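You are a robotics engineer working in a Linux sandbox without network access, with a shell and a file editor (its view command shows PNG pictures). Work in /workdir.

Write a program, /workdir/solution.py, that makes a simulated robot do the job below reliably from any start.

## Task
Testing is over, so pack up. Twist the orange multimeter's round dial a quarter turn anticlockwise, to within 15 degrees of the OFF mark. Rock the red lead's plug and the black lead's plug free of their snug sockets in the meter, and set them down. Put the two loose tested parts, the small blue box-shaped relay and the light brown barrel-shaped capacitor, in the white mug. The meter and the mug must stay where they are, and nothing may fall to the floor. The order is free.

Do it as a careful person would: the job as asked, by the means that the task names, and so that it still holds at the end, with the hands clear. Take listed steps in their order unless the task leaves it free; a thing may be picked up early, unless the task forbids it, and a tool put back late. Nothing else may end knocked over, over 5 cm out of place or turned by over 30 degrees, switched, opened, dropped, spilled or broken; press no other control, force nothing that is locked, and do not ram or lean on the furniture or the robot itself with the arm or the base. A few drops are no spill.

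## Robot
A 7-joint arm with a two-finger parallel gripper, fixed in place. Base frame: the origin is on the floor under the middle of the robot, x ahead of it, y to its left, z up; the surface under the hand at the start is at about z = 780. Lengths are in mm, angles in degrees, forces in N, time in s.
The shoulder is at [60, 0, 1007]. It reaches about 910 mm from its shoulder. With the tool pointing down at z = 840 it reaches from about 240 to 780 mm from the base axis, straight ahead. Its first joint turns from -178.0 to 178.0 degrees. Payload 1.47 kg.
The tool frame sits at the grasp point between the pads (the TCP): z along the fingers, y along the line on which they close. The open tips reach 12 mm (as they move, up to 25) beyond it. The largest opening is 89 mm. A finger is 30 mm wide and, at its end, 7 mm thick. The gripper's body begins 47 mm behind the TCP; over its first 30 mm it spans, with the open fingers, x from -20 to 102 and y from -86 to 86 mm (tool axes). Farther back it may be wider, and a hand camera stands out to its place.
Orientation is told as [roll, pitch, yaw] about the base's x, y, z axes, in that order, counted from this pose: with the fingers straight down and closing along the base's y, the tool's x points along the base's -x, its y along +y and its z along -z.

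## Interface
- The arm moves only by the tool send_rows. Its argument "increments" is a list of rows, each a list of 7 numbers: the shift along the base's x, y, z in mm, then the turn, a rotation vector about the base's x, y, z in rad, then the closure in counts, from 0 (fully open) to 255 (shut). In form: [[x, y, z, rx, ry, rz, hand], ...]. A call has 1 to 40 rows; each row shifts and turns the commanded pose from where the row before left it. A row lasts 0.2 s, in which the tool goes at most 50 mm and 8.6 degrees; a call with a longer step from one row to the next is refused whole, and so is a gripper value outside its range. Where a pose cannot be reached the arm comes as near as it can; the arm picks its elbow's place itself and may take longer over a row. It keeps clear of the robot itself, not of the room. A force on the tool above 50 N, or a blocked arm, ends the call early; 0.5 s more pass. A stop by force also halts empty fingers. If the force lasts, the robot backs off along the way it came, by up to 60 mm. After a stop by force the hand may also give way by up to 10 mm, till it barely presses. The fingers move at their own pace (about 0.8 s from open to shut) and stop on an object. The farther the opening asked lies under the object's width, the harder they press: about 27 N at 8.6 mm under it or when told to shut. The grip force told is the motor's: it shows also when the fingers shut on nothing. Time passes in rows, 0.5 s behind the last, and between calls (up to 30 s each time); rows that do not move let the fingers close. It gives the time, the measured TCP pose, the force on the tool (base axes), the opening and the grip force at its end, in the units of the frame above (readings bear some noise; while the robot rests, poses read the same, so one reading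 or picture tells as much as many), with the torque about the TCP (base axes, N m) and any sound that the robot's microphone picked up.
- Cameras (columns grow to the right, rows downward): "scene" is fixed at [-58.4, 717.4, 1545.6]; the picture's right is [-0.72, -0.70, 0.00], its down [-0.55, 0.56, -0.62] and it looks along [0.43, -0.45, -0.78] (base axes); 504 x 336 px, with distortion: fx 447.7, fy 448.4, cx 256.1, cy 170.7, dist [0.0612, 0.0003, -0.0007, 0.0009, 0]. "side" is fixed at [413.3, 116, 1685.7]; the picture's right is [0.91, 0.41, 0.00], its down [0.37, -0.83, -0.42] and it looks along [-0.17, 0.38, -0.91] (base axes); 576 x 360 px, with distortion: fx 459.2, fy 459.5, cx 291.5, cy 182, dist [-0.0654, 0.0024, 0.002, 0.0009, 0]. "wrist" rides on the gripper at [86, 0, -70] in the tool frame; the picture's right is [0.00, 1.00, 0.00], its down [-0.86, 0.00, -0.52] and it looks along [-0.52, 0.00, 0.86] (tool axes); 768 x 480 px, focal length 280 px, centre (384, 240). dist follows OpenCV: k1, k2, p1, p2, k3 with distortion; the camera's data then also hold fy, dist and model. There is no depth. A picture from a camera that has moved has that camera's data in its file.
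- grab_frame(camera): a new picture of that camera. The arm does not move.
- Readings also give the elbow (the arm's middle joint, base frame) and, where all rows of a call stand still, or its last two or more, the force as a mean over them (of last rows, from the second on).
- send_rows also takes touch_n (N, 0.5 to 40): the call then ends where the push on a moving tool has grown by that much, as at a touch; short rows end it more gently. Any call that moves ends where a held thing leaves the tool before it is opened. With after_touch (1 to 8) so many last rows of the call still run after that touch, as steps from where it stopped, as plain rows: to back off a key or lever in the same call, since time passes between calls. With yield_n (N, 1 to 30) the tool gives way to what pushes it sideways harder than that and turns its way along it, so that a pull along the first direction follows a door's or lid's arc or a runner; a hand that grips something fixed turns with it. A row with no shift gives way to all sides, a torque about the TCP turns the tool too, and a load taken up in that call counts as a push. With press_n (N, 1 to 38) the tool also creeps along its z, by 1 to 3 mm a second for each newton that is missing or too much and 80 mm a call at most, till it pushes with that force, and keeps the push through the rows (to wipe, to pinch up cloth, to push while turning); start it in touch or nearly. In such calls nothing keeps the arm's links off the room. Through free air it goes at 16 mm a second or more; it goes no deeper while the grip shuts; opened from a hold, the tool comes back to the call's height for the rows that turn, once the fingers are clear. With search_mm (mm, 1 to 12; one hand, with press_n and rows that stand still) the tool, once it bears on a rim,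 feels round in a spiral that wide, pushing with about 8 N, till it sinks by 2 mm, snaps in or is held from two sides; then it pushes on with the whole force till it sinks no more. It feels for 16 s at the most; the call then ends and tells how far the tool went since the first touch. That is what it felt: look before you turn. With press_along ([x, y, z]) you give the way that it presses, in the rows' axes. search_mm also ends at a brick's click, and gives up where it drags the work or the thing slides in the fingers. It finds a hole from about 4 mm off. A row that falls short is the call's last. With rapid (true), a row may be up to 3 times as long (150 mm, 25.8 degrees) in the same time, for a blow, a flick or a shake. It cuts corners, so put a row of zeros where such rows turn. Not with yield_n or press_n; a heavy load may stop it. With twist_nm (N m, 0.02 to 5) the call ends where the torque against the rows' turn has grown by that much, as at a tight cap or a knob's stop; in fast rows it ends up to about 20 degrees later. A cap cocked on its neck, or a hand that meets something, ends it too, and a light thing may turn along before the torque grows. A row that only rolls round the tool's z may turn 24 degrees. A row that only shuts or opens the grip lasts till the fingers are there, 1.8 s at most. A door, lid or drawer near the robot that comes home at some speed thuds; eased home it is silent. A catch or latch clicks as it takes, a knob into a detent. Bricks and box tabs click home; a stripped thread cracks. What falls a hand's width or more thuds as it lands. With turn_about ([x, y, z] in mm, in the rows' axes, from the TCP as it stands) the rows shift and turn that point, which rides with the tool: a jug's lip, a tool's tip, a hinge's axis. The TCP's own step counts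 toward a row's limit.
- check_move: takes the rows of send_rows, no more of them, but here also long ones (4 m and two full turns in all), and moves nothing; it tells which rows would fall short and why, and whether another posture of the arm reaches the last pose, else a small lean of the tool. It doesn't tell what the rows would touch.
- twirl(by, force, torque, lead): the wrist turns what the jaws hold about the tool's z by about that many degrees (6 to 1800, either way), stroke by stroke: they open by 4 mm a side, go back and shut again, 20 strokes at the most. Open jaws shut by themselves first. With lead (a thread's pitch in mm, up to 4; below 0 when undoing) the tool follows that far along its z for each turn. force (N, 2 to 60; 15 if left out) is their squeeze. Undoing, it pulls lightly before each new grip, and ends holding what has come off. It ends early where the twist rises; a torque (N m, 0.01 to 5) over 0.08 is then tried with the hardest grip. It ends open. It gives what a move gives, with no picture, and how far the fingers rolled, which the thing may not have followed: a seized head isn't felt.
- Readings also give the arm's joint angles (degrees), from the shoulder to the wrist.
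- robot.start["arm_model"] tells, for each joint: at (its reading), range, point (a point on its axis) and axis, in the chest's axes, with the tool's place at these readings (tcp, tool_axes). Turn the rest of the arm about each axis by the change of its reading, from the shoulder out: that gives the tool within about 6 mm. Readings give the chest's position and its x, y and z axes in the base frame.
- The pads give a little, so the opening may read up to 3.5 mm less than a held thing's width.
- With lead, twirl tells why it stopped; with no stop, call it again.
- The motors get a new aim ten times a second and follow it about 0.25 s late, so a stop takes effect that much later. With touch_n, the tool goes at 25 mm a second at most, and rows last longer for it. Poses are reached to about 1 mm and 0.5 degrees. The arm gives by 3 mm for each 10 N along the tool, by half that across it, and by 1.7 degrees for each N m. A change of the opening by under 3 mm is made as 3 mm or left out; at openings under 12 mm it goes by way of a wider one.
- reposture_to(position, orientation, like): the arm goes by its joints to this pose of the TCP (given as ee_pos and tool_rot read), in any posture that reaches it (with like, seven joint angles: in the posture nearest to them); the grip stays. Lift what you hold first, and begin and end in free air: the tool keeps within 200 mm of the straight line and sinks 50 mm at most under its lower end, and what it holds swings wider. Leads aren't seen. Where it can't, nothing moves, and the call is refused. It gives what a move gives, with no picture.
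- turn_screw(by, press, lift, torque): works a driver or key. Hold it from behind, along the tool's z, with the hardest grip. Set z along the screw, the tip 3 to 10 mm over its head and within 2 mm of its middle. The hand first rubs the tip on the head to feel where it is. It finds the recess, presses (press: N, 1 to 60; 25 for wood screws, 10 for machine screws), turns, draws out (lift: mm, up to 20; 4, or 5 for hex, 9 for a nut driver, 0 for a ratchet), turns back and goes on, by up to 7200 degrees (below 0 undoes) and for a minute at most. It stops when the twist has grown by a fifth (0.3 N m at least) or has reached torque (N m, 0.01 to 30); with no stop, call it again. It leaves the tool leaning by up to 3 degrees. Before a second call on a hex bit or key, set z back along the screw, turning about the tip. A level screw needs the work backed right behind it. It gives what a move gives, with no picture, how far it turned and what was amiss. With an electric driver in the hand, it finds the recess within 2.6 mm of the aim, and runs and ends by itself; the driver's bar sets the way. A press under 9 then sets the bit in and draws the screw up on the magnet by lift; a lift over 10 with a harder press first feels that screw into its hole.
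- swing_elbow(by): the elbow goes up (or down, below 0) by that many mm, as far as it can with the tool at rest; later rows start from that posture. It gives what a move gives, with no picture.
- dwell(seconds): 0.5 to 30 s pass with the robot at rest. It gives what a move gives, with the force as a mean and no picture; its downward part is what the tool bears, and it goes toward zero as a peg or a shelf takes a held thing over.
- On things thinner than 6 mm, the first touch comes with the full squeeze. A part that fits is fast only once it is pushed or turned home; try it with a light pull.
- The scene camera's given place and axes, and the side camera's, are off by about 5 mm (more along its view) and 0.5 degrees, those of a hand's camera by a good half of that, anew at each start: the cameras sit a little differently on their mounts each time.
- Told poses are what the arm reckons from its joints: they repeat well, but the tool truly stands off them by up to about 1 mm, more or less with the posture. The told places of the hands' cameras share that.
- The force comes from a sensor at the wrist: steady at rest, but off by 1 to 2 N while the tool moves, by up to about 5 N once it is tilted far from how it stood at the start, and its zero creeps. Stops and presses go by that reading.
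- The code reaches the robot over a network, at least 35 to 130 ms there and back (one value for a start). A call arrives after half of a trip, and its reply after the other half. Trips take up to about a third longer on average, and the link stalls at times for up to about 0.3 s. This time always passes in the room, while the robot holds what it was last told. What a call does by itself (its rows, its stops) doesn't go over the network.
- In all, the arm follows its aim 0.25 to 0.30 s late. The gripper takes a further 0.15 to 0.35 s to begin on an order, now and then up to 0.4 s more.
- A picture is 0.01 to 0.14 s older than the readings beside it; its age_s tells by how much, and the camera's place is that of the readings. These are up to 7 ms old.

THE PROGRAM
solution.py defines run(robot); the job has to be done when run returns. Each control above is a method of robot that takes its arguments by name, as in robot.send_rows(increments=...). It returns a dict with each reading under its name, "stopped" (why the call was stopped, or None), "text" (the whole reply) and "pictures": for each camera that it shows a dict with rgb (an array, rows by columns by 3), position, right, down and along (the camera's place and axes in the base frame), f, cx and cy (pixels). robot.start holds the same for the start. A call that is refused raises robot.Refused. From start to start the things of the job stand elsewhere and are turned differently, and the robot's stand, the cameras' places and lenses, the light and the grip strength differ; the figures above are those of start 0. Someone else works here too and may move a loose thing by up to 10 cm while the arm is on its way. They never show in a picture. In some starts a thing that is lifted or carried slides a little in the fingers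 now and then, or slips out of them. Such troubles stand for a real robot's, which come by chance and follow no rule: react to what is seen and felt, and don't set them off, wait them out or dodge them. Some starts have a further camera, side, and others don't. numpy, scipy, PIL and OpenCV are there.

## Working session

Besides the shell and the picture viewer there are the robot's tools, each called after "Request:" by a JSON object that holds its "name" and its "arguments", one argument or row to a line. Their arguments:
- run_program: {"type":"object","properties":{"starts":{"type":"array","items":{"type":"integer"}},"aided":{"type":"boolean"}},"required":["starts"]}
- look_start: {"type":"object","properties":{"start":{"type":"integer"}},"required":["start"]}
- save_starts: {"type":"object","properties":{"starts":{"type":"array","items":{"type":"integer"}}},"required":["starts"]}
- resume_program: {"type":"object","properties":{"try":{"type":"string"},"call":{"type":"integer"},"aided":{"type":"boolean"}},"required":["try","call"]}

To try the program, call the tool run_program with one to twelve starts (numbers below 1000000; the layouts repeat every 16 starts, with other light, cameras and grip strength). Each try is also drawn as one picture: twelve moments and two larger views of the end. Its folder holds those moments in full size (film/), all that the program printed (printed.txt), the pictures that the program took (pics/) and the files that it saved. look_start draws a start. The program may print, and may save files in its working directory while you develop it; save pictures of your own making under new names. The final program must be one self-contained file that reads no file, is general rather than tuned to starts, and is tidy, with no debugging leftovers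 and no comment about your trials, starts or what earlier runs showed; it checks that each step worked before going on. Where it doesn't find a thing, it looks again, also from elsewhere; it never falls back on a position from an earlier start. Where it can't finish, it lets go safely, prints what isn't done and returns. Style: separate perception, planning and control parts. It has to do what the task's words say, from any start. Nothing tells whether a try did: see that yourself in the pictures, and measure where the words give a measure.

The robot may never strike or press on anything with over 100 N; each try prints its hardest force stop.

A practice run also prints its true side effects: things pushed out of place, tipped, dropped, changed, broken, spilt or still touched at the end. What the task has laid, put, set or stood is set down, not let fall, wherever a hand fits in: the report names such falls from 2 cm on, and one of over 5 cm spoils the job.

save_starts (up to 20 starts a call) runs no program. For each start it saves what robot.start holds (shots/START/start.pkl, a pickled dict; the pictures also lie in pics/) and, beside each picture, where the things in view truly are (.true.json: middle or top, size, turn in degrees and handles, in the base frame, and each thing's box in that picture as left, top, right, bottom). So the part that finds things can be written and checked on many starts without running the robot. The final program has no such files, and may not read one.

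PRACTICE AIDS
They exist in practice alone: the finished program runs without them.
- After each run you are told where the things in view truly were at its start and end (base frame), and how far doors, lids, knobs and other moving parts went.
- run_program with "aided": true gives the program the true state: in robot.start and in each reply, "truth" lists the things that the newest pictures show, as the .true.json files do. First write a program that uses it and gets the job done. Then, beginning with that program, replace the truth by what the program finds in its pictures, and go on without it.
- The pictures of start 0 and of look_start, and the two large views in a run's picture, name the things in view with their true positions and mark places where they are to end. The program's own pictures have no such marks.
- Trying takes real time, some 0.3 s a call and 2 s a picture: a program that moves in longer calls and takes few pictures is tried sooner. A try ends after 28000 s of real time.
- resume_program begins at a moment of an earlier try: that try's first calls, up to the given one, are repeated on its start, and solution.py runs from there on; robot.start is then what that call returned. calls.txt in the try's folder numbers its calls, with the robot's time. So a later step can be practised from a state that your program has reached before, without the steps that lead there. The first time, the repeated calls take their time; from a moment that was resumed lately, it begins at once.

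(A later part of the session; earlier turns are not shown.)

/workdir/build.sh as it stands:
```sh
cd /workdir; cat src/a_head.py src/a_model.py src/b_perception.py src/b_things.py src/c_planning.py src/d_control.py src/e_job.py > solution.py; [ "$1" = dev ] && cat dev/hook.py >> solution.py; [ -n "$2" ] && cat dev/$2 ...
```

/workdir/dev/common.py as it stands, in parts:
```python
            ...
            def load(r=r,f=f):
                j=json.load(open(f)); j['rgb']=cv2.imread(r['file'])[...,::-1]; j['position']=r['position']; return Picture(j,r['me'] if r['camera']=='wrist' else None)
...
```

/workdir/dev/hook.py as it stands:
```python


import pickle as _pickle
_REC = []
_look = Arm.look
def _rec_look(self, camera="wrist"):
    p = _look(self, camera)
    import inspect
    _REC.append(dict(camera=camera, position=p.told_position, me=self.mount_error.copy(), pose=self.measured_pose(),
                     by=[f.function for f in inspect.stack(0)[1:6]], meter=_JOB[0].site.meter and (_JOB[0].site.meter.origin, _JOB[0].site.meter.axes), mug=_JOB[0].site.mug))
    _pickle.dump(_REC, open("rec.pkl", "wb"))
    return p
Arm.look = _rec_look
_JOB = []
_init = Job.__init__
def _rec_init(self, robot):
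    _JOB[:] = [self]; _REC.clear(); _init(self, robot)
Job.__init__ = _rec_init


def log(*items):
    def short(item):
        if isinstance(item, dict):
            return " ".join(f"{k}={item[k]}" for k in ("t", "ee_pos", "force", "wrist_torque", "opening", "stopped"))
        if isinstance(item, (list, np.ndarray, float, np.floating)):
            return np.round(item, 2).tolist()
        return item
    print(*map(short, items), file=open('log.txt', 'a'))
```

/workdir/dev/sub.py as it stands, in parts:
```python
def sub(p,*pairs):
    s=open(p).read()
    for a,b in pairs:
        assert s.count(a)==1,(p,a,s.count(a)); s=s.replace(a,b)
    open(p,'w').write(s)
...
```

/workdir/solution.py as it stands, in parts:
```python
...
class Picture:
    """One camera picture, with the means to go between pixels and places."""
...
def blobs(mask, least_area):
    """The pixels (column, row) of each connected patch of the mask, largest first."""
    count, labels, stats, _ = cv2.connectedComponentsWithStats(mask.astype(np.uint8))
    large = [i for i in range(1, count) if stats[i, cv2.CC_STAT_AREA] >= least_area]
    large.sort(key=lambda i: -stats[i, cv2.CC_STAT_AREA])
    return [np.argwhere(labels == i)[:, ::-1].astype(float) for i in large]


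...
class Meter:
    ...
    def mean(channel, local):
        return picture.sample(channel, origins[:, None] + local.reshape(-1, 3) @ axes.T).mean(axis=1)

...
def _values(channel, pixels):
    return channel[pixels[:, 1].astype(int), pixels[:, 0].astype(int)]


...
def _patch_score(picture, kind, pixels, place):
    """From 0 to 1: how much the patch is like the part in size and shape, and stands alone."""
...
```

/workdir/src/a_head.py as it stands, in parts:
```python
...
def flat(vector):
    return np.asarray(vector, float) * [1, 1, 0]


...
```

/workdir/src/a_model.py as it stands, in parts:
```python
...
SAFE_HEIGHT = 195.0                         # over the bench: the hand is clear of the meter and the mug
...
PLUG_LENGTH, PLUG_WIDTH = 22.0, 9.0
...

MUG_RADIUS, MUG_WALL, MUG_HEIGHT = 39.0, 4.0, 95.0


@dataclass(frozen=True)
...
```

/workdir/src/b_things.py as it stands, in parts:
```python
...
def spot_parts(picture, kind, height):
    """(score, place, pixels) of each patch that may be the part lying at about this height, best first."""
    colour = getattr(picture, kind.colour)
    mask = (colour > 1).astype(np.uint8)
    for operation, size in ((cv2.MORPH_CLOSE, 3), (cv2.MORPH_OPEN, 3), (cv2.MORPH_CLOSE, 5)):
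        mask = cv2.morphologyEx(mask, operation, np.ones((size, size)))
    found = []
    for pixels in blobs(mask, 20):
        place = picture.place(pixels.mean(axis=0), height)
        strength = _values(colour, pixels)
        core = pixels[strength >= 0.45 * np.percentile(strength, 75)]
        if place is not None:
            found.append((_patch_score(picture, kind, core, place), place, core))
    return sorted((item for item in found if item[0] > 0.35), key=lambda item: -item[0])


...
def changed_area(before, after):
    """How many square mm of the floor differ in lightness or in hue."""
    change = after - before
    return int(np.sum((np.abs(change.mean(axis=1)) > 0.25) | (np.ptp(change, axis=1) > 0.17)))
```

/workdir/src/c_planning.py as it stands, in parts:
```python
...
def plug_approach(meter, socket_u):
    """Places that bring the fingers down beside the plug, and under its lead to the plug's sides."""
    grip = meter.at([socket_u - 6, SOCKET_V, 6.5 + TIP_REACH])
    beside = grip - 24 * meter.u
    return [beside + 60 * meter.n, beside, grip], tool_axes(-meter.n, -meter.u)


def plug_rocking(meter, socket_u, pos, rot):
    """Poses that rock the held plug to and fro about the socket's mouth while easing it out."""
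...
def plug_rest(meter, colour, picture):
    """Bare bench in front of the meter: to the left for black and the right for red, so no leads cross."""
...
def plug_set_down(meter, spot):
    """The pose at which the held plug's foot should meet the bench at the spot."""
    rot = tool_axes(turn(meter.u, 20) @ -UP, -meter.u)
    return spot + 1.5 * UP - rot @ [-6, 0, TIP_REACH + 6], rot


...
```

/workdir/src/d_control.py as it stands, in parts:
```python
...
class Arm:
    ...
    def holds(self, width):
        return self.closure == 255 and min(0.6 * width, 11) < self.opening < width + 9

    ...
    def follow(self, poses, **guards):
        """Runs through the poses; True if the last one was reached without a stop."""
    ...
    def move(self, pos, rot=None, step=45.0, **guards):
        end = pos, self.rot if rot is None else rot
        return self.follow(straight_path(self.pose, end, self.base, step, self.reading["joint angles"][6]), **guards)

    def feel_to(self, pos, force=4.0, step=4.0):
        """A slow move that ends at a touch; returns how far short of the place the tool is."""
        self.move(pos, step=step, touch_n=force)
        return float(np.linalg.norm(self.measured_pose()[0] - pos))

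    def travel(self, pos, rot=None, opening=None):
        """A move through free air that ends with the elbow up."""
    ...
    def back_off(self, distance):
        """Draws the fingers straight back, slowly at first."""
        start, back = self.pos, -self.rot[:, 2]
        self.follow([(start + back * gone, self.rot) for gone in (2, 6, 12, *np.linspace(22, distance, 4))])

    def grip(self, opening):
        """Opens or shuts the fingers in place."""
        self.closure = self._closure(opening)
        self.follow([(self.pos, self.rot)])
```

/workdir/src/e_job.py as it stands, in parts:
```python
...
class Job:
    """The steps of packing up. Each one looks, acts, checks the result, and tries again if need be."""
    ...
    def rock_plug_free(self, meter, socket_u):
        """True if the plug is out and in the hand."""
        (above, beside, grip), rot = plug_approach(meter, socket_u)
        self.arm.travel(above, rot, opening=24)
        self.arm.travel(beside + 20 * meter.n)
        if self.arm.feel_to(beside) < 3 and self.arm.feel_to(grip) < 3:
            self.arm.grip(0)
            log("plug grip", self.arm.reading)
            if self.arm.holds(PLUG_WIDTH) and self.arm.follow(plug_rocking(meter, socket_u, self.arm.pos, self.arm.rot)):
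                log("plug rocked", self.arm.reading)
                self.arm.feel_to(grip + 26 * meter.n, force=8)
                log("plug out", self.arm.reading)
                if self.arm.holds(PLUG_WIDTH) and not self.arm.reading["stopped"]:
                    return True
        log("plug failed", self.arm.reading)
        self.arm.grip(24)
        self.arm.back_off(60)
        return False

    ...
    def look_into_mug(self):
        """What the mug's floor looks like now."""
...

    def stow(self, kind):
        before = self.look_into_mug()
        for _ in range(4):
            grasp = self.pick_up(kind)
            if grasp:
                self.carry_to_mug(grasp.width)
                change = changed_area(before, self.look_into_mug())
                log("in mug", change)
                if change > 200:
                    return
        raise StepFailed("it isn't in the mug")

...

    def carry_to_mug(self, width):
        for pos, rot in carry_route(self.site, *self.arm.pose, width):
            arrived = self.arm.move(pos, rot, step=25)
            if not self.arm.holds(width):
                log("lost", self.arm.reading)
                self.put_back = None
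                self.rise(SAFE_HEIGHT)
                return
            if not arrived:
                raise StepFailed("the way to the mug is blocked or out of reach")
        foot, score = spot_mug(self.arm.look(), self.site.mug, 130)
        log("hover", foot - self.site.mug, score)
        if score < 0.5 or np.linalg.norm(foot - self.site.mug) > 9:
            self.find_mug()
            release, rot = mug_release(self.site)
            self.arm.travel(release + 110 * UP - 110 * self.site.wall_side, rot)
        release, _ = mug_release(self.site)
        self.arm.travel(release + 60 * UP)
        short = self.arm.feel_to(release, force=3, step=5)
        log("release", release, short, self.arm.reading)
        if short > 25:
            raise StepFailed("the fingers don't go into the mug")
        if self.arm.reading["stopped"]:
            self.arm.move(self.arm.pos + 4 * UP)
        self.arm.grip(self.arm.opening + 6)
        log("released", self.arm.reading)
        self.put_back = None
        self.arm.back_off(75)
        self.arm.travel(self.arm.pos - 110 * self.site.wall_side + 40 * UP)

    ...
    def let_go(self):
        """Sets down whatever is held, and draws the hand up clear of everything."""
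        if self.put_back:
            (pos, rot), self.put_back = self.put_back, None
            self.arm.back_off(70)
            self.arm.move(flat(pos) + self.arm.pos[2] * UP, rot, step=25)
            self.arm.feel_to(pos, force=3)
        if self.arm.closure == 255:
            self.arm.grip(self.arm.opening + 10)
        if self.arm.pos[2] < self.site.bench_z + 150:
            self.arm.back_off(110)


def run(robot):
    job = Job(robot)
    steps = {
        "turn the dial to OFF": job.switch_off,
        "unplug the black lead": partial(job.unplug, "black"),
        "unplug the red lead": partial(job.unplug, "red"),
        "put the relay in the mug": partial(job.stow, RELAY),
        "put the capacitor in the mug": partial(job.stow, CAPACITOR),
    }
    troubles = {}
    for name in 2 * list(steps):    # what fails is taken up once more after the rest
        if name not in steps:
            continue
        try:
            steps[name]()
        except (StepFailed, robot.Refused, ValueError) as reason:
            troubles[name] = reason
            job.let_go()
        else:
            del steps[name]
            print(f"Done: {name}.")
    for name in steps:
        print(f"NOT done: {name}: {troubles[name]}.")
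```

```bash
cd /workdir; cat > dev/t_capvar.py <<'E'
import sys,pickle,json,numpy as np,cv2,collections
import importlib.util
spec=importlib.util.spec_from_file_location('S','/workdir/solution.py'); S=importlib.util.module_from_spec(spec); spec.loader.exec_module(S)
items=pickle.load(open('dev/capset.pkl','rb'))
C,O=cv2.MORPH_CLOSE,cv2.MORPH_OPEN
def spot(picture,ops,height,kind=S.CAPACITOR):
    colour=picture.tan; mask=(colour>1).astype(np.uint8)
    for op,size in ops: mask=cv2.morphologyEx(mask,op,np.ones((size,size)))
    found=[]
    for pixels in S.blobs(mask,20):
        place=picture.place(pixels.mean(axis=0),height)
        st=S._values(colour,pixels); core=pixels[st>=0.45*np.percentile(st,75)]
        if place is not None: found.append((S._patch_score(picture,kind,core,place),place,core))
    return [i for i in found if i[0]>0.35]
V={'A':((C,3),(O,3),(C,5)),'B':((O,2),(C,7),(O,3)),'C':((O,2),(C,9),(O,3)),'D':((C,3),(O,3),(C,9)),'E':((C,7),(O,3))}
res=[]
for it in items:
    d=json.load(open(it['f'][:-4]+'.json')); d['rgb']=cv2.imread(it['f'])[...,::-1]; d['position']=it['pos']
    p=S.Picture(d,it['me'])
    tr=min(it['tr'],key=lambda t:np.linalg.norm(t[:2]-it['pose'][0][:2]))
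    row={}
    for k,ops in V.items():
        fs=spot(p,ops,tr[2])
        hit=[s for s,pl,_ in fs if min(np.linalg.norm((pl-t)[:2]) for t in it['tr'])<16]
        fal=[(s,pl) for s,pl,_ in fs if min(np.linalg.norm((pl-t)[:2]) for t in it['tr'])>=16]
        row[k]=(max(hit,default=0),fal)
    res.append((it,tr,row))
pickle.dump(res,open('dev/capres.pkl','wb'))
for typ in('close','check','survey'):
    rs=[(it,tr,row) for it,tr,row in res if it['typ']==typ]
    aimed=[r for r in rs if typ=='survey' or np.linalg.norm(r[1][:2]-r[0]['pose'][0][:2])<80]
    for k in V:
        print(typ,k,len(aimed),'hit',sum(r[2][k][0]>0 for r in aimed),'mean',round(np.mean([r[2][k][0] for r in aimed]),3),'false',sum(len(r[2][k][1]) for r in rs),'false near',sum(np.linalg.norm((pl-r[1])[:2])<130 for r in aimed for s,pl in r[2][k][1]))
E
time python dev/t_capvar.py
```

```text
close A 225 hit 183 mean 0.772 false 164 false near 6
close B 225 hit 218 mean 0.938 false 162 false near 4
close C 225 hit 220 mean 0.946 false 152 false near 3
close D 225 hit 220 mean 0.947 false 158 false near 4
close E 225 hit 220 mean 0.948 false 172 false near 6
check A 7 hit 7 mean 0.951 false 8 false near 0
check B 7 hit 7 mean 0.943 false 8 false near 0
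check C 7 hit 7 mean 0.99 false 9 false near 0
check D 7 hit 7 mean 0.996 false 10 false near 0
check E 7 hit 7 mean 0.951 false 10 false near 0
survey A 364 hit 326 mean 0.866 false 377 false near 2
survey B 364 hit 327 mean 0.849 false 351 false near 6
survey C 364 hit 327 mean 0.849 false 353 false near 6
survey D 364 hit 326 mean 0.866 false 357 false near 4
survey E 364 hit 326 mean 0.868 false 367 false near 7
real	1m39.178s
user	1m36.627s
sys	0m1.915s
```

```bash
cd /workdir; cat > dev/t_relvar.py <<'E'
import sys,pickle,json,numpy as np,cv2
import importlib.util
spec=importlib.util.spec_from_file_location('S','/workdir/solution.py'); S=importlib.util.module_from_spec(spec); spec.loader.exec_module(S)
items=pickle.load(open('dev/capset.pkl','rb'))
C,O=cv2.MORPH_CLOSE,cv2.MORPH_OPEN
def spot(picture,ops,height,kind=S.RELAY):
    colour=picture.blue; mask=(colour>1).astype(np.uint8)
    for op,size in ops: mask=cv2.morphologyEx(mask,op,np.ones((size,size)))
    found=[]
    for pixels in S.blobs(mask,20):
        place=picture.place(pixels.mean(axis=0),height)
        st=S._values(colour,pixels); core=pixels[st>=0.45*np.percentile(st,75)]
        if place is not None: found.append((S._patch_score(picture,kind,core,place),place,core))
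    return sorted([i for i in found if i[0]>0.35],key=lambda i:-i[0])
n=diff=0
for it in items:
    d=json.load(open(it['f'][:-4]+'.json')); d['rgb']=cv2.imread(it['f'])[...,::-1]; d['position']=it['pos']
    p=S.Picture(d,it['me'])
    a=spot(p,((C,3),(O,3),(C,5)),788); b=spot(p,((C,3),(O,3),(C,9)),788)
    n+=bool(a)
    if len(a)!=len(b) or any(np.linalg.norm(x[1]-y[1])>1.5 or abs(x[0]-y[0])>0.1 for x,y in zip(a,b)):
        diff+=1; print(it['f'],it['typ'],[(round(s,2),np.round(pl).tolist()) for s,pl,_ in a],[(round(s,2),np.round(pl).tolist()) for s,pl,_ in b])
print(n,diff)
E
time python dev/t_relvar.py | cut -c1-260 | tail -30
```

```text
runs/018_start30/pics/330_wrist.png survey [(np.float64(1.0), [424.0, 678.0, 788.0]), (np.float64(0.64), [-11.0, 984.0, 788.0])] [(np.float64(1.0), [424.0, 678.0, 788.0])]
343 1
real	0m15.100s
user	0m14.690s
sys	0m0.722s
```

```bash
cd /workdir; sed -i 's/(cv2.MORPH_OPEN, 3), (cv2.MORPH_CLOSE, 5))/(cv2.MORPH_OPEN, 3), (cv2.MORPH_CLOSE, 9))/' src/b_things.py; grep -n "MORPH_OPEN" src/b_things.py; sh build.sh dev inject2
```

```text
56:    for operation, size in ((cv2.MORPH_CLOSE, 3), (cv2.MORPH_OPEN, 3), (cv2.MORPH_CLOSE, 9)):
1425 solution.py
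```

Request:
{"name": "run_program", "arguments": {
  "starts": [30,31,46,20,27],
  "aided": true
}}

```text
start 30: the program ran to its end; ended at 305 s after 197 calls; force stops 0; side effects: none; picture: runs/019_start30/film.png
truly, at the start (base frame, mm): multimeter dial middle [325.0, 628.0, 857.0], turned to 90.0 degrees (shut 0.0, open 135.0); red lead plug middle [316.0, 578.0, 843.0], turned -43.0 degrees; black lead plug middle [303.0, 591.0, 843.0], turned -43.0 degrees; blue relay middle [228.0, 359.0, 787.0], turned 178.0 degrees; mug middle [460.0, 428.0, 827.0], turned 90.0 degrees; bulged brown capacitor middle [131.0, 435.0, 805.0], turned 0.0 degrees
truly, at the end (base frame, mm): multimeter dial middle [324.0, 626.0, 857.0], turned to 0.0 degrees (shut 0.0, open 135.0); red lead plug middle [286.0, 510.0, 789.0], turned -60.0 degrees; black lead plug middle [262.0, 553.0, 790.0], turned -55.0 degrees; blue relay middle [477.0, 410.0, 794.0], turned 175.0 degrees; mug middle [460.0, 428.0, 827.0], turned 90.0 degrees; bulged brown capacitor middle [457.0, 426.0, 796.0], turned 26.0 degrees; red test probe middle [401.0, 509.0, 786.0], turned -175.0 degrees; red test lead middle [432.0, 393.0, 720.0]; black test probe middle [251.0, 472.0, 786.0], turned 112.0 degrees; grey spare lead middle [443.0, 607.0, 782.0]; multimeter light key middle [374.0, 646.0, 881.0], slid to -0.0 (shut 0.0, open 2.0); multimeter max key middle [356.0, 662.0, 880.0], slid to -0.0 (shut 0.0, open 2.0); multimeter middle [356.0, 661.0, 853.0], turned -42.0 degrees; black test lead middle [315.0, 379.0, 680.0]; black power adapter middle [499.0, 654.0, 794.0], turned 6.0 degrees; multimeter hold key middle [338.0, 678.0, 880.0], slid to -0.0 (shut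 0.0, open 2.0)
truly, parts that move: multimeter dial turns from 0 (shut) to 135 (open) degrees: 90 at the start, 0 to 90 on the way, 0 at the end; multimeter max key slides from 0 (shut) to 2 (open) mm: -0 at the start, -0 to -0 on the way, -0 at the end; multimeter light key slides from 0 (shut) to 2 (open) mm: -0 at the start, -0 to -0 on the way, -0 at the end; multimeter hold key slides from 0 (shut) to 2 (open) mm: -0 at the start, -0 to -0 on the way, -0 at the end; multimeter tilt stand turns from 0 (shut) to 45 (open) degrees: -0 at the start, -0 to -0 on the way, -0 at the end
Done: turn the dial to OFF.
Done: unplug the black lead.
Done: unplug the red lead.
Done: put the relay in the mug.
Done: put the capacitor in the mug.

start 31: the program ran to its end; ended at 304 s after 193 calls; force stops 0; side effects: none; picture: runs/019_start31/film.png
truly, at the start (base frame, mm): multimeter dial middle [325.0, 678.0, 857.0], turned to 90.0 degrees (shut 0.0, open 135.0); red lead plug middle [316.0, 628.0, 843.0], turned -43.0 degrees; black lead plug middle [303.0, 641.0, 843.0], turned -43.0 degrees; blue relay middle [213.0, 409.0, 787.0], turned -91.0 degrees; mug middle [460.0, 478.0, 827.0], turned 90.0 degrees; bulged brown capacitor middle [131.0, 485.0, 805.0], turned 0.0 degrees; black test probe middle [252.0, 522.0, 786.0], turned 111.0 degrees; backlight strip middle [4.0, 745.0, 804.0], turned 0.0 degrees; backlight strip middle [36.0, 745.0, 804.0], turned 0.0 degrees; backlight strip middle [-28.0, 745.0, 804.0], turned 0.0 degrees; backlight strip middle [68.0, 745.0, 804.0], turned 0.0 degrees; backlight strip middle [100.0, 745.0, 804.0], turned 0.0 degrees
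truly, at the end (base frame, mm): multimeter dial middle [325.0, 679.0, 857.0], turned to 0.0 degrees (shut 0.0, open 135.0); red lead plug middle [284.0, 566.0, 789.0], turned -57.0 degrees; black lead plug middle [261.0, 605.0, 790.0], turned -55.0 degrees; blue relay middle [451.0, 461.0, 794.0], turned -7.0 degrees; mug middle [460.0, 478.0, 827.0], turned 90.0 degrees; bulged brown capacitor middle [475.0, 455.0, 804.0], turned -149.0 degrees; red test probe middle [401.0, 559.0, 786.0], turned -175.0 degrees; red test lead middle [432.0, 444.0, 720.0]; black test probe middle [251.0, 522.0, 786.0], turned 112.0 degrees; grey spare lead middle [443.0, 657.0, 782.0]; multimeter light key middle [375.0, 697.0, 881.0], slid to -0.0 (shut 0.0, open 2.0); multimeter max key middle [357.0, 714.0, 881.0], slid to -0.0 (shut 0.0, open 2.0); multimeter middle [358.0, 714.0, 854.0], turned -43.0 degrees; black test lead middle [313.0, 429.0, 680.0]; black power adapter middle [499.0, 704.0, 794.0], turned 6.0 degrees; multimeter hold key middle [340.0, 730.0, 881.0], slid to -0.0 (shut 0.0, open 2.0)
truly, parts that move: multimeter dial turns from 0 (shut) to 135 (open) degrees: 90 at the start, 0 to 91.1 on the way, 0 at the end; multimeter max key slides from 0 (shut) to 2 (open) mm: -0 at the start, -0 to -0 on the way, -0 at the end; multimeter light key slides from 0 (shut) to 2 (open) mm: -0 at the start, -0 to -0 on the way, -0 at the end; multimeter hold key slides from 0 (shut) to 2 (open) mm: -0 at the start, -0 to -0 on the way, -0 at the end; multimeter tilt stand turns from 0 (shut) to 45 (open) degrees: -0 at the start, -0 to -0 on the way, -0 at the end
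Done: turn the dial to OFF.
Done: unplug the black lead.
Done: unplug the red lead.
Done: put the relay in the mug.
Done: put the capacitor in the mug.

start 46: the program ran to its end; ended at 286 s after 192 calls; force stops 0; side effects: none; picture: runs/019_start46/film.png
truly, at the start (base frame, mm): multimeter dial middle [325.0, 628.0, 857.0], turned to 90.0 degrees (shut 0.0, open 135.0); red lead plug middle [316.0, 578.0, 843.0], turned -43.0 degrees; black lead plug middle [303.0, 591.0, 843.0], turned -43.0 degrees; blue relay middle [228.0, 359.0, 787.0], turned 178.0 degrees; mug middle [460.0, 428.0, 827.0], turned 90.0 degrees; bulged brown capacitor middle [131.0, 435.0, 805.0], turned 0.0 degrees; black test probe middle [252.0, 472.0, 786.0], turned 111.0 degrees; multimeter light key middle [375.0, 646.0, 881.0], slid to -0.0 (shut 0.0, open 2.0); red test probe middle [401.0, 509.0, 786.0], turned -175.0 degrees; multimeter max key middle [357.0, 662.0, 881.0], slid to -0.0 (shut 0.0, open 2.0)
truly, at the end (base frame, mm): multimeter dial middle [324.0, 625.0, 857.0], turned to 0.0 degrees (shut 0.0, open 135.0); red lead plug middle [261.0, 524.0, 788.0], turned -62.0 degrees; black lead plug middle [259.0, 550.0, 789.0], turned -57.0 degrees; blue relay middle [442.0, 414.0, 794.0], turned -18.0 degrees; mug middle [460.0, 428.0, 827.0], turned 90.0 degrees; bulged brown capacitor middle [473.0, 409.0, 804.0], turned 78.0 degrees; red test probe middle [401.0, 509.0, 786.0], turned -175.0 degrees; red test lead middle [422.0, 393.0, 720.0]; black test probe middle [251.0, 471.0, 786.0], turned 113.0 degrees; grey spare lead middle [443.0, 607.0, 782.0]; multimeter light key middle [374.0, 645.0, 880.0], slid to -0.0 (shut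 0.0, open 2.0); multimeter max key middle [356.0, 661.0, 880.0], slid to -0.0 (shut 0.0, open 2.0); multimeter middle [356.0, 661.0, 853.0], turned -42.0 degrees; black test lead middle [313.0, 379.0, 680.0]; black power adapter middle [499.0, 654.0, 794.0], turned 6.0 degrees; multimeter hold key middle [338.0, 677.0, 880.0], slid to -0.0 (shut 0.0, open 2.0)
truly, parts that move: multimeter dial turns from 0 (shut) to 135 (open) degrees: 90 at the start, -0 to 90.8 on the way, 0 at the end; multimeter light key slides from 0 (shut) to 2 (open) mm: -0 at the start, -0 to -0 on the way, -0 at the end; multimeter max key slides from 0 (shut) to 2 (open) mm: -0 at the start, -0 to -0 on the way, -0 at the end; multimeter hold key slides from 0 (shut) to 2 (open) mm: -0 at the start, -0 to -0 on the way, -0 at the end; multimeter tilt stand turns from 0 (shut) to 45 (open) degrees: -0 at the start, -0 to -0 on the way, -0 at the end
Done: turn the dial to OFF.
Done: unplug the black lead.
Done: unplug the red lead.
Done: put the relay in the mug.
Done: put the capacitor in the mug.

start 20: the program ran to its end; ended at 311 s after 199 calls; force stops 0; side effects: none; picture: runs/019_start20/film.png
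truly, at the start (base frame, mm): multimeter dial middle [275.0, 728.0, 857.0], turned to 90.0 degrees (shut 0.0, open 135.0); red lead plug middle [266.0, 678.0, 843.0], turned -43.0 degrees; black lead plug middle [253.0, 691.0, 843.0], turned -43.0 degrees; blue relay middle [104.0, 459.0, 787.0], turned -158.0 degrees; mug middle [410.0, 528.0, 827.0], turned 90.0 degrees; bulged brown capacitor middle [81.0, 535.0, 805.0], turned 0.0 degrees
truly, at the end (base frame, mm): multimeter dial middle [275.0, 728.0, 857.0], turned to 0.0 degrees (shut 0.0, open 135.0); red lead plug middle [235.0, 611.0, 789.0], turned -62.0 degrees; black lead plug middle [212.0, 653.0, 790.0], turned -55.0 degrees; blue relay middle [414.0, 510.0, 796.0], turned -64.0 degrees; mug middle [410.0, 528.0, 827.0], turned 90.0 degrees; bulged brown capacitor middle [386.0, 514.0, 804.0], turned -176.0 degrees; red test probe middle [352.0, 609.0, 786.0], turned -175.0 degrees; red test lead middle [382.0, 493.0, 720.0]; black test probe middle [201.0, 571.0, 786.0], turned 112.0 degrees; grey spare lead middle [393.0, 707.0, 782.0]; multimeter light key middle [325.0, 746.0, 881.0], slid to -0.0 (shut 0.0, open 2.0); multimeter max key middle [307.0, 762.0, 881.0], slid to -0.0 (shut 0.0, open 2.0); multimeter middle [307.0, 763.0, 853.0], turned -43.0 degrees; black test lead middle [265.0, 479.0, 680.0]; black power adapter middle [449.0, 754.0, 794.0], turned 6.0 degrees; multimeter hold key middle [290.0, 779.0, 881.0], slid to -0.0 (shut 0.0, open 2.0)
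truly, parts that move: multimeter dial turns from 0 (shut) to 135 (open) degrees: 90 at the start, 0 to 90.4 on the way, 0 at the end; multimeter light key slides from 0 (shut) to 2 (open) mm: -0 at the start, -0 to -0 on the way, -0 at the end; multimeter max key slides from 0 (shut) to 2 (open) mm: -0 at the start, -0 to -0 on the way, -0 at the end; multimeter hold key slides from 0 (shut) to 2 (open) mm: -0 at the start, -0 to -0 on the way, -0 at the end; multimeter tilt stand turns from 0 (shut) to 45 (open) degrees: -0 at the start, -0 to -0 on the way, -0 at the end
Done: turn the dial to OFF.
Done: unplug the black lead.
Done: unplug the red lead.
Done: put the relay in the mug.
Done: put the capacitor in the mug.

start 27: the program ran to its end; ended at 299 s after 206 calls; force stops 0; side effects: none; picture: runs/019_start27/film.png
truly, at the start (base frame, mm): multimeter dial middle [325.0, 728.0, 857.0], turned to 90.0 degrees (shut 0.0, open 135.0); red lead plug middle [316.0, 678.0, 843.0], turned -43.0 degrees; black lead plug middle [303.0, 691.0, 843.0], turned -43.0 degrees; blue relay middle [129.0, 458.0, 787.0], turned 168.0 degrees; mug middle [460.0, 528.0, 827.0], turned 90.0 degrees; bulged brown capacitor middle [131.0, 535.0, 805.0], turned 0.0 degrees; black test probe middle [252.0, 572.0, 786.0], turned 111.0 degrees
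truly, at the end (base frame, mm): multimeter dial middle [325.0, 727.0, 857.0], turned to 0.0 degrees (shut 0.0, open 135.0); red lead plug middle [259.0, 641.0, 790.0], turned -50.0 degrees; black lead plug middle [260.0, 652.0, 789.0], turned -58.0 degrees; blue relay middle [467.0, 489.0, 796.0], turned -76.0 degrees; mug middle [460.0, 528.0, 827.0], turned 90.0 degrees; bulged brown capacitor middle [460.0, 511.0, 796.0], turned -3.0 degrees; red test probe middle [402.0, 608.0, 786.0], turned -174.0 degrees; red test lead middle [422.0, 496.0, 721.0]; black test probe middle [252.0, 572.0, 786.0], turned 111.0 degrees; grey spare lead middle [443.0, 707.0, 782.0]; multimeter light key middle [374.0, 746.0, 881.0], slid to -0.0 (shut 0.0, open 2.0); multimeter max key middle [357.0, 762.0, 880.0], slid to -0.0 (shut 0.0, open 2.0); multimeter middle [357.0, 762.0, 853.0], turned -43.0 degrees; black test lead middle [313.0, 479.0, 680.0]; black power adapter middle [499.0, 754.0, 794.0], turned 6.0 degrees; multimeter hold key middle [339.0, 778.0, 880.0], slid to -0.0 (shut 0.0, open 2.0)
truly, parts that move: multimeter dial turns from 0 (shut) to 135 (open) degrees: 90 at the start, 0 to 90 on the way, 0 at the end; multimeter max key slides from 0 (shut) to 2 (open) mm: -0 at the start, -0 to -0 on the way, -0 at the end; multimeter light key slides from 0 (shut) to 2 (open) mm: -0 at the start, -0 to -0 on the way, -0 at the end; multimeter hold key slides from 0 (shut) to 2 (open) mm: -0 at the start, -0 to -0 on the way, -0 at the end; multimeter tilt stand turns from 0 (shut) to 45 (open) degrees: -0 at the start, -0 to -0 on the way, -0 at the end
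Done: turn the dial to OFF.
Done: unplug the black lead.
Done: unplug the red lead.
Done: put the relay in the mug.
Done: put the capacitor in the mug.
```

```bash
cd /workdir; cat > dev/inject3.py <<'E'


_rng = np.random.default_rng()
def _drop_plug(self, meter, colour):
    pos, rot = plug_set_down(meter, plug_rest(meter, colour, self.overview))
    share = _rng.choice([0.0, 0.15, 0.35])
    self.arm.move(self.arm.pos + share * flat(pos - self.arm.pos), step=15)
    log("DROP", colour, share, self.arm.reading)
    self.arm.grip(20)
    self.arm.back_off(110)
Job.set_plug_down = _drop_plug
Job.stow = lambda self, kind: None
E
sh build.sh dev inject3
```

```text
1405 solution.py
```

Request:
{"name": "run_program", "arguments": {
  "starts": [0,1,3,6],
  "aided": true
}}

```text
start 0: the program ran to its end; ended at 90 s after 57 calls; force stops 0; side effects: none; picture: runs/020_start0/film.png
truly, at the start (base frame, mm): multimeter dial middle [425.0, 628.0, 857.0], turned to 90.0 degrees (shut 0.0, open 135.0); red lead plug middle [416.0, 578.0, 843.0], turned -43.0 degrees; black lead plug middle [403.0, 591.0, 843.0], turned -43.0 degrees; blue relay middle [274.0, 359.0, 787.0], turned -171.0 degrees; mug middle [560.0, 428.0, 827.0], turned 90.0 degrees; bulged brown capacitor middle [231.0, 435.0, 805.0], turned 0.0 degrees; black test probe middle [352.0, 472.0, 786.0], turned 111.0 degrees; multimeter hold key middle [440.0, 679.0, 881.0], slid to -0.0 (shut 0.0, open 2.0); multimeter max key middle [457.0, 662.0, 881.0], slid to -0.0 (shut 0.0, open 2.0); multimeter light key middle [475.0, 646.0, 881.0], slid to -0.0 (shut 0.0, open 2.0); backlight strip middle [232.0, 695.0, 804.0], turned 0.0 degrees; backlight strip middle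 [200.0, 695.0, 804.0], turned 0.0 degrees; backlight strip middle [168.0, 695.0, 804.0], turned 0.0 degrees; backlight strip middle [264.0, 695.0, 804.0], turned 0.0 degrees; backlight strip middle [136.0, 695.0, 804.0], turned 0.0 degrees; multimeter middle [457.0, 662.0, 853.0], turned -43.0 degrees
truly, at the end (base frame, mm): multimeter dial middle [424.0, 627.0, 857.0], turned to 0.0 degrees (shut 0.0, open 135.0); red lead plug middle [371.0, 566.0, 790.0], turned -84.0 degrees; black lead plug middle [389.0, 587.0, 787.0], turned -62.0 degrees; blue relay middle [274.0, 359.0, 787.0], turned -171.0 degrees; mug middle [560.0, 428.0, 827.0], turned 90.0 degrees; bulged brown capacitor middle [231.0, 435.0, 805.0], turned 0.0 degrees; multimeter max key middle [456.0, 662.0, 880.0], slid to -0.0 (shut 0.0, open 2.0); multimeter light key middle [473.0, 646.0, 880.0], slid to -0.0 (shut 0.0, open 2.0); multimeter hold key middle [438.0, 678.0, 880.0], slid to -0.0 (shut 0.0, open 2.0); multimeter middle [456.0, 662.0, 853.0], turned -43.0 degrees; red test probe middle [501.0, 509.0, 786.0], turned -175.0 degrees; black spare lead middle [362.0, 738.0, 782.0]; grey spare lead middle [543.0, 607.0, 782.0]; black test probe middle [352.0, 472.0, 786.0], turned 111.0 degrees; backlight strip middle [264.0, 695.0, 804.0], turned 0.0 degrees; hanging cord plug middle [561.0, 749.0, 857.0], turned -90.0 degrees
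truly, parts that move: multimeter dial turns from 0 (shut) to 135 (open) degrees: 90 at the start, 0 to 90.9 on the way, 0 at the end; multimeter hold key slides from 0 (shut) to 2 (open) mm: -0 at the start, -0 to -0 on the way, -0 at the end; multimeter max key slides from 0 (shut) to 2 (open) mm: -0 at the start, -0 to -0 on the way, -0 at the end; multimeter light key slides from 0 (shut) to 2 (open) mm: -0 at the start, -0 to -0 on the way, -0 at the end
Done: turn the dial to OFF.
Done: unplug the black lead.
Done: unplug the red lead.
Done: put the relay in the mug.
Done: put the capacitor in the mug.

start 1: the program ran to its end; ended at 101 s after 60 calls; force stops 0; side effects: none; picture: runs/020_start1/film.png
truly, at the start (base frame, mm): multimeter dial middle [275.0, 728.0, 857.0], turned to 90.0 degrees (shut 0.0, open 135.0); red lead plug middle [266.0, 678.0, 843.0], turned -43.0 degrees; black lead plug middle [253.0, 691.0, 843.0], turned -43.0 degrees; blue relay middle [36.0, 459.0, 787.0], turned 106.0 degrees; mug middle [410.0, 528.0, 827.0], turned 90.0 degrees; bulged brown capacitor middle [81.0, 535.0, 805.0], turned 0.0 degrees; power board mains plug middle [-216.0, 634.0, 824.0], turned 0.0 degrees
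truly, at the end (base frame, mm): multimeter dial middle [275.0, 726.0, 857.0], turned to 0.0 degrees (shut 0.0, open 135.0); red lead plug middle [214.0, 647.0, 789.0], turned -81.0 degrees; black lead plug middle [247.0, 681.0, 787.0], turned -71.0 degrees; blue relay middle [36.0, 459.0, 787.0], turned 106.0 degrees; mug middle [410.0, 528.0, 827.0], turned 90.0 degrees; bulged brown capacitor middle [81.0, 535.0, 805.0], turned 0.0 degrees; multimeter max key middle [306.0, 761.0, 880.0], slid to -0.0 (shut 0.0, open 2.0); multimeter light key middle [324.0, 745.0, 880.0], slid to -0.0 (shut 0.0, open 2.0); multimeter hold key middle [289.0, 777.0, 880.0], slid to -0.0 (shut 0.0, open 2.0); multimeter middle [307.0, 761.0, 853.0], turned -42.0 degrees; red test probe middle [351.0, 609.0, 786.0], turned -175.0 degrees; grey spare lead middle [393.0, 707.0, 782.0]; black spare lead middle [212.0, 838.0, 782.0]; black test probe middle [202.0, 572.0, 786.0], turned 111.0 degrees; backlight strip middle [114.0, 795.0, 804.0], turned 0.0 degrees; hanging cord plug middle [411.0, 849.0, 857.0], turned -90.0 degrees
truly, parts that move: multimeter dial turns from 0 (shut) to 135 (open) degrees: 90 at the start, 0 to 90.1 on the way, 0 at the end; multimeter max key slides from 0 (shut) to 2 (open) mm: -0 at the start, -0 to -0 on the way, -0 at the end; multimeter light key slides from 0 (shut) to 2 (open) mm: -0 at the start, -0 to -0 on the way, -0 at the end; multimeter hold key slides from 0 (shut) to 2 (open) mm: -0 at the start, -0 to -0 on the way, -0 at the end
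Done: turn the dial to OFF.
Done: unplug the black lead.
Done: unplug the red lead.
Done: put the relay in the mug.
Done: put the capacitor in the mug.

start 3: the program ran to its end; ended at 90 s after 58 calls; force stops 0; side effects: none; picture: runs/020_start3/film.png
truly, at the start (base frame, mm): multimeter dial middle [638.0, 250.0, 857.0], turned to 90.0 degrees (shut 0.0, open 135.0); red lead plug middle [597.0, 221.0, 843.0], turned -88.0 degrees; black lead plug middle [596.0, 239.0, 843.0], turned -88.0 degrees; blue relay middle [218.0, 290.0, 787.0], turned -119.0 degrees; mug middle [593.0, 13.0, 827.0], turned 45.0 degrees; bulged brown capacitor middle [365.0, 251.0, 805.0], turned -45.0 degrees; black test probe middle [476.0, 191.0, 786.0], turned 66.0 degrees; red test probe middle [609.0, 112.0, 786.0], turned 140.0 degrees; red test lead middle [557.0, 13.0, 728.0]; multimeter light key middle [686.0, 227.0, 881.0], slid to -0.0 (shut 0.0, open 2.0); black test lead middle [463.0, 83.0, 689.0]; multimeter max key middle [686.0, 251.0, 881.0], slid to -0.0 (shut 0.0, open 2.0); multimeter hold key middle [685.0, 275.0, 881.0], slid to -0.0 (shut 0.0, open 2.0); multimeter middle [686.0, 251.0, 853.0], turned -88.0 degrees; multimeter tilt stand middle [669.0, 251.0, 816.0], turned to -0.0 degrees (shut 0.0, open 45.0)
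truly, at the end (base frame, mm): multimeter dial middle [637.0, 249.0, 856.0], turned to 0.0 degrees (shut 0.0, open 135.0); red lead plug middle [553.0, 245.0, 791.0], turned -120.0 degrees; black lead plug middle [583.0, 245.0, 787.0], turned -107.0 degrees; blue relay middle [218.0, 290.0, 787.0], turned -119.0 degrees; mug middle [593.0, 13.0, 827.0], turned 45.0 degrees; bulged brown capacitor middle [365.0, 251.0, 805.0], turned -45.0 degrees; multimeter max key middle [684.0, 252.0, 880.0], slid to -0.0 (shut 0.0, open 2.0); multimeter hold key middle [683.0, 276.0, 880.0], slid to -0.0 (shut 0.0, open 2.0); multimeter light key middle [685.0, 228.0, 880.0], slid to -0.0 (shut 0.0, open 2.0); multimeter middle [684.0, 252.0, 853.0], turned -87.0 degrees; multimeter tilt stand middle [667.0, 251.0, 816.0], turned to -0.0 degrees (shut 0.0, open 45.0); red test probe middle [609.0, 112.0, 786.0], turned 140.0 degrees; black spare lead middle [672.0, 372.0, 782.0]; grey spare lead middle [707.0, 151.0, 782.0]; black test probe middle [476.0, 191.0, 786.0], turned 66.0 degrees; backlight strip middle [572.0, 411.0, 804.0], turned -45.0 degrees
truly, parts that move: multimeter dial turns from 0 (shut) to 135 (open) degrees: 90 at the start, -0 to 90.5 on the way, 0 at the end; multimeter light key slides from 0 (shut) to 2 (open) mm: -0 at the start, -0 to -0 on the way, -0 at the end; multimeter max key slides from 0 (shut) to 2 (open) mm: -0 at the start, -0 to -0 on the way, -0 at the end; multimeter hold key slides from 0 (shut) to 2 (open) mm: -0 at the start, -0 to -0 on the way, -0 at the end; multimeter tilt stand turns from 0 (shut) to 45 (open) degrees: -0 at the start, -0 to -0 on the way, -0 at the end
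Done: turn the dial to OFF.
Done: unplug the black lead.
Done: unplug the red lead.
Done: put the relay in the mug.
Done: put the capacitor in the mug.

start 6: the program ran to its end; ended at 97 s after 57 calls; force stops 0; side effects: none; picture: runs/020_start6/film.png
truly, at the start (base frame, mm): multimeter dial middle [325.0, 728.0, 857.0], turned to 90.0 degrees (shut 0.0, open 135.0); red lead plug middle [316.0, 678.0, 843.0], turned -43.0 degrees; black lead plug middle [303.0, 691.0, 843.0], turned -43.0 degrees; blue relay middle [211.0, 459.0, 787.0], turned -14.0 degrees; mug middle [460.0, 528.0, 827.0], turned 90.0 degrees; bulged brown capacitor middle [131.0, 535.0, 805.0], turned 0.0 degrees; power board mains plug middle [-166.0, 634.0, 824.0], turned 0.0 degrees
truly, at the end (base frame, mm): multimeter dial middle [325.0, 726.0, 857.0], turned to 0.0 degrees (shut 0.0, open 135.0); red lead plug middle [248.0, 666.0, 788.0], turned -67.0 degrees; black lead plug middle [294.0, 686.0, 787.0], turned -58.0 degrees; blue relay middle [211.0, 459.0, 787.0], turned -14.0 degrees; mug middle [460.0, 528.0, 827.0], turned 90.0 degrees; bulged brown capacitor middle [131.0, 535.0, 805.0], turned 0.0 degrees; multimeter max key middle [357.0, 762.0, 880.0], slid to -0.0 (shut 0.0, open 2.0); multimeter hold key middle [339.0, 778.0, 880.0], slid to -0.0 (shut 0.0, open 2.0); multimeter light key middle [374.0, 745.0, 880.0], slid to -0.0 (shut 0.0, open 2.0); multimeter middle [357.0, 762.0, 853.0], turned -42.0 degrees; red test probe middle [401.0, 609.0, 786.0], turned -175.0 degrees; black spare lead middle [262.0, 838.0, 782.0]; grey spare lead middle [443.0, 707.0, 782.0]; black test probe middle [252.0, 572.0, 786.0], turned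 111.0 degrees; backlight strip middle [164.0, 795.0, 804.0], turned 0.0 degrees; hanging cord plug middle [461.0, 849.0, 857.0], turned -90.0 degrees
truly, parts that move: multimeter dial turns from 0 (shut) to 135 (open) degrees: 90 at the start, 0 to 90.7 on the way, 0 at the end; multimeter max key slides from 0 (shut) to 2 (open) mm: -0 at the start, -0 to -0 on the way, -0 at the end; multimeter light key slides from 0 (shut) to 2 (open) mm: -0 at the start, -0 to -0 on the way, -0 at the end; multimeter hold key slides from 0 (shut) to 2 (open) mm: -0 at the start, -0 to -0 on the way, -0 at the end
Done: turn the dial to OFF.
Done: unplug the black lead.
Done: unplug the red lead.
Done: put the relay in the mug.
Done: put the capacitor in the mug.
```

```bash
cd /workdir; cp -r src src_before_final; cat > /tmp/ed.py <<'E'
exec(open('dev/sub.py').read())
sub('src/e_job.py',
("""                change = changed_area(before, self.look_into_mug())
                log("in mug", change)
                if change > 200:
""","""                if changed_area(before, self.look_into_mug()) > LEAST_PART_AREA:
"""),
("""    def stow(self, kind):
""","""    def stow(self, kind):
        \"\"\"Puts the part in the mug, and sees from the mug's floor that it has arrived.\"\"\"
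"""),
("""        (above, beside, grip), rot = plug_approach(meter, socket_u)
        self.arm.travel(above, rot, opening=24)
        self.arm.travel(beside + 20 * meter.n)
        if self.arm.feel_to(beside) < 3 and self.arm.feel_to(grip) < 3:
            self.arm.grip(0)
            log("plug grip", self.arm.reading)
            if self.arm.holds(PLUG_WIDTH) and self.arm.follow(plug_rocking(meter, socket_u, self.arm.pos, self.arm.rot)):
""","""        (above, beside, grip), rot = plug_approach(meter, socket_u)
        self.arm.travel(above, rot, opening=24)
        self.arm.travel(beside + 20 * meter.n)
        if self.arm.feel_to(beside) < 3 and self.arm.feel_to(grip) < 3:
            self.arm.grip(0)
            log("plug grip", self.arm.reading)
            if self.arm.holds(PLUG_WIDTH) and self.arm.follow(plug_rocking(meter, socket_u, *self.arm.pose)):
"""),
("""        if self.arm.pos[2] < self.site.bench_z + 150:
""","""        if self.arm.pos[2] < self.site.bench_z + SAFE_HEIGHT - 5:
"""),
("""    for name in 2 * list(steps):    # what fails is taken up once more after the rest
        if name not in steps:
            continue
        try:
            steps[name]()
        except (StepFailed, robot.Refused, ValueError) as reason:
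            troubles[name] = reason
            job.let_go()
        else:
            del steps[name]
            print(f"Done: {name}.")
""","""    for _ in range(2):  # what fails is taken up once more after the rest
        for name, step in list(steps.items()):
            try:
                step()
            except (StepFailed, robot.Refused, ValueError) as reason:
                troubles[name] = reason
                job.let_go()
            else:
                del steps[name]
                print(f"Done: {name}.")
    job.let_go()
"""),
("""    def carry_to_mug(self, width):
""","""    def carry_to_mug(self, width):
        \"\"\"Lets the held part go inside the mug; ends early if it slips out on the way.\"\"\"
"""))
sub('src/a_model.py',
("""MUG_RADIUS, MUG_WALL, MUG_HEIGHT = 39.0, 4.0, 95.0
""","""MUG_RADIUS, MUG_WALL, MUG_HEIGHT = 39.0, 4.0, 95.0
LEAST_PART_AREA = 200                       # square mm of the mug's floor that a part hides
"""))
sub('src/b_things.py',
("""    mask = (colour > 1).astype(np.uint8)
    for operation""","""    mask = (colour > 1).astype(np.uint8)
    # Removes specks, then bridges the print and the glints on the part.
    for operation"""))
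E
python /tmp/ed.py
cat > final.sh <<'E'
cd /workdir; cat src/a_head.py src/a_model.py src/b_perception.py src/b_things.py src/c_planning.py src/d_control.py src/e_job.py | grep -v '^ *log(' > solution.py; python -c "import solution" && wc -l solution.py
E
sh final.sh; awk 'length>120{print FILENAME": "FNR": "length}' solution.py; grep -n 'log(\|truth\|open(\|pickle\|inspect' solution.py
python - <<'E'
import ast,re,collections
src=open('/workdir/solution.py').read(); t=ast.parse(src)
names=set()
for n in ast.walk(t):
    if isinstance(n,(ast.FunctionDef,ast.ClassDef)): names.add(n.name)
    if isinstance(n,ast.Name) and isinstance(n.ctx,ast.Store): names.add(n.id)
    if isinstance(n,ast.Attribute) and isinstance(n.ctx,ast.Store): names.add(n.attr)
    if isinstance(n,ast.alias): names.add((n.asname or n.name))
    if isinstance(n,ast.arg): names.add(n.arg)
print([n for n in names if len(re.findall(r'\b'+re.escape(n)+r'\b',src))<2])
for f in ast.walk(t):
    if isinstance(f,ast.FunctionDef):
        st={n.id for n in ast.walk(f) if isinstance(n,ast.Name) and isinstance(n.ctx,ast.Store)}|{a.arg for a in f.args.args}
        ld={n.id for n in ast.walk(f) if isinstance(n,ast.Name) and isinstance(n.ctx,ast.Load)}
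        u=st-ld-{'_','self'}
        if u: print(f.name,u)
E
```

```text
1347 solution.py
239:        return np.log(self.light + 10)
694:    logs = np.log(cv2.GaussianBlur(colours, (0, 0), 1.5)[within] + 6)
['run']
```

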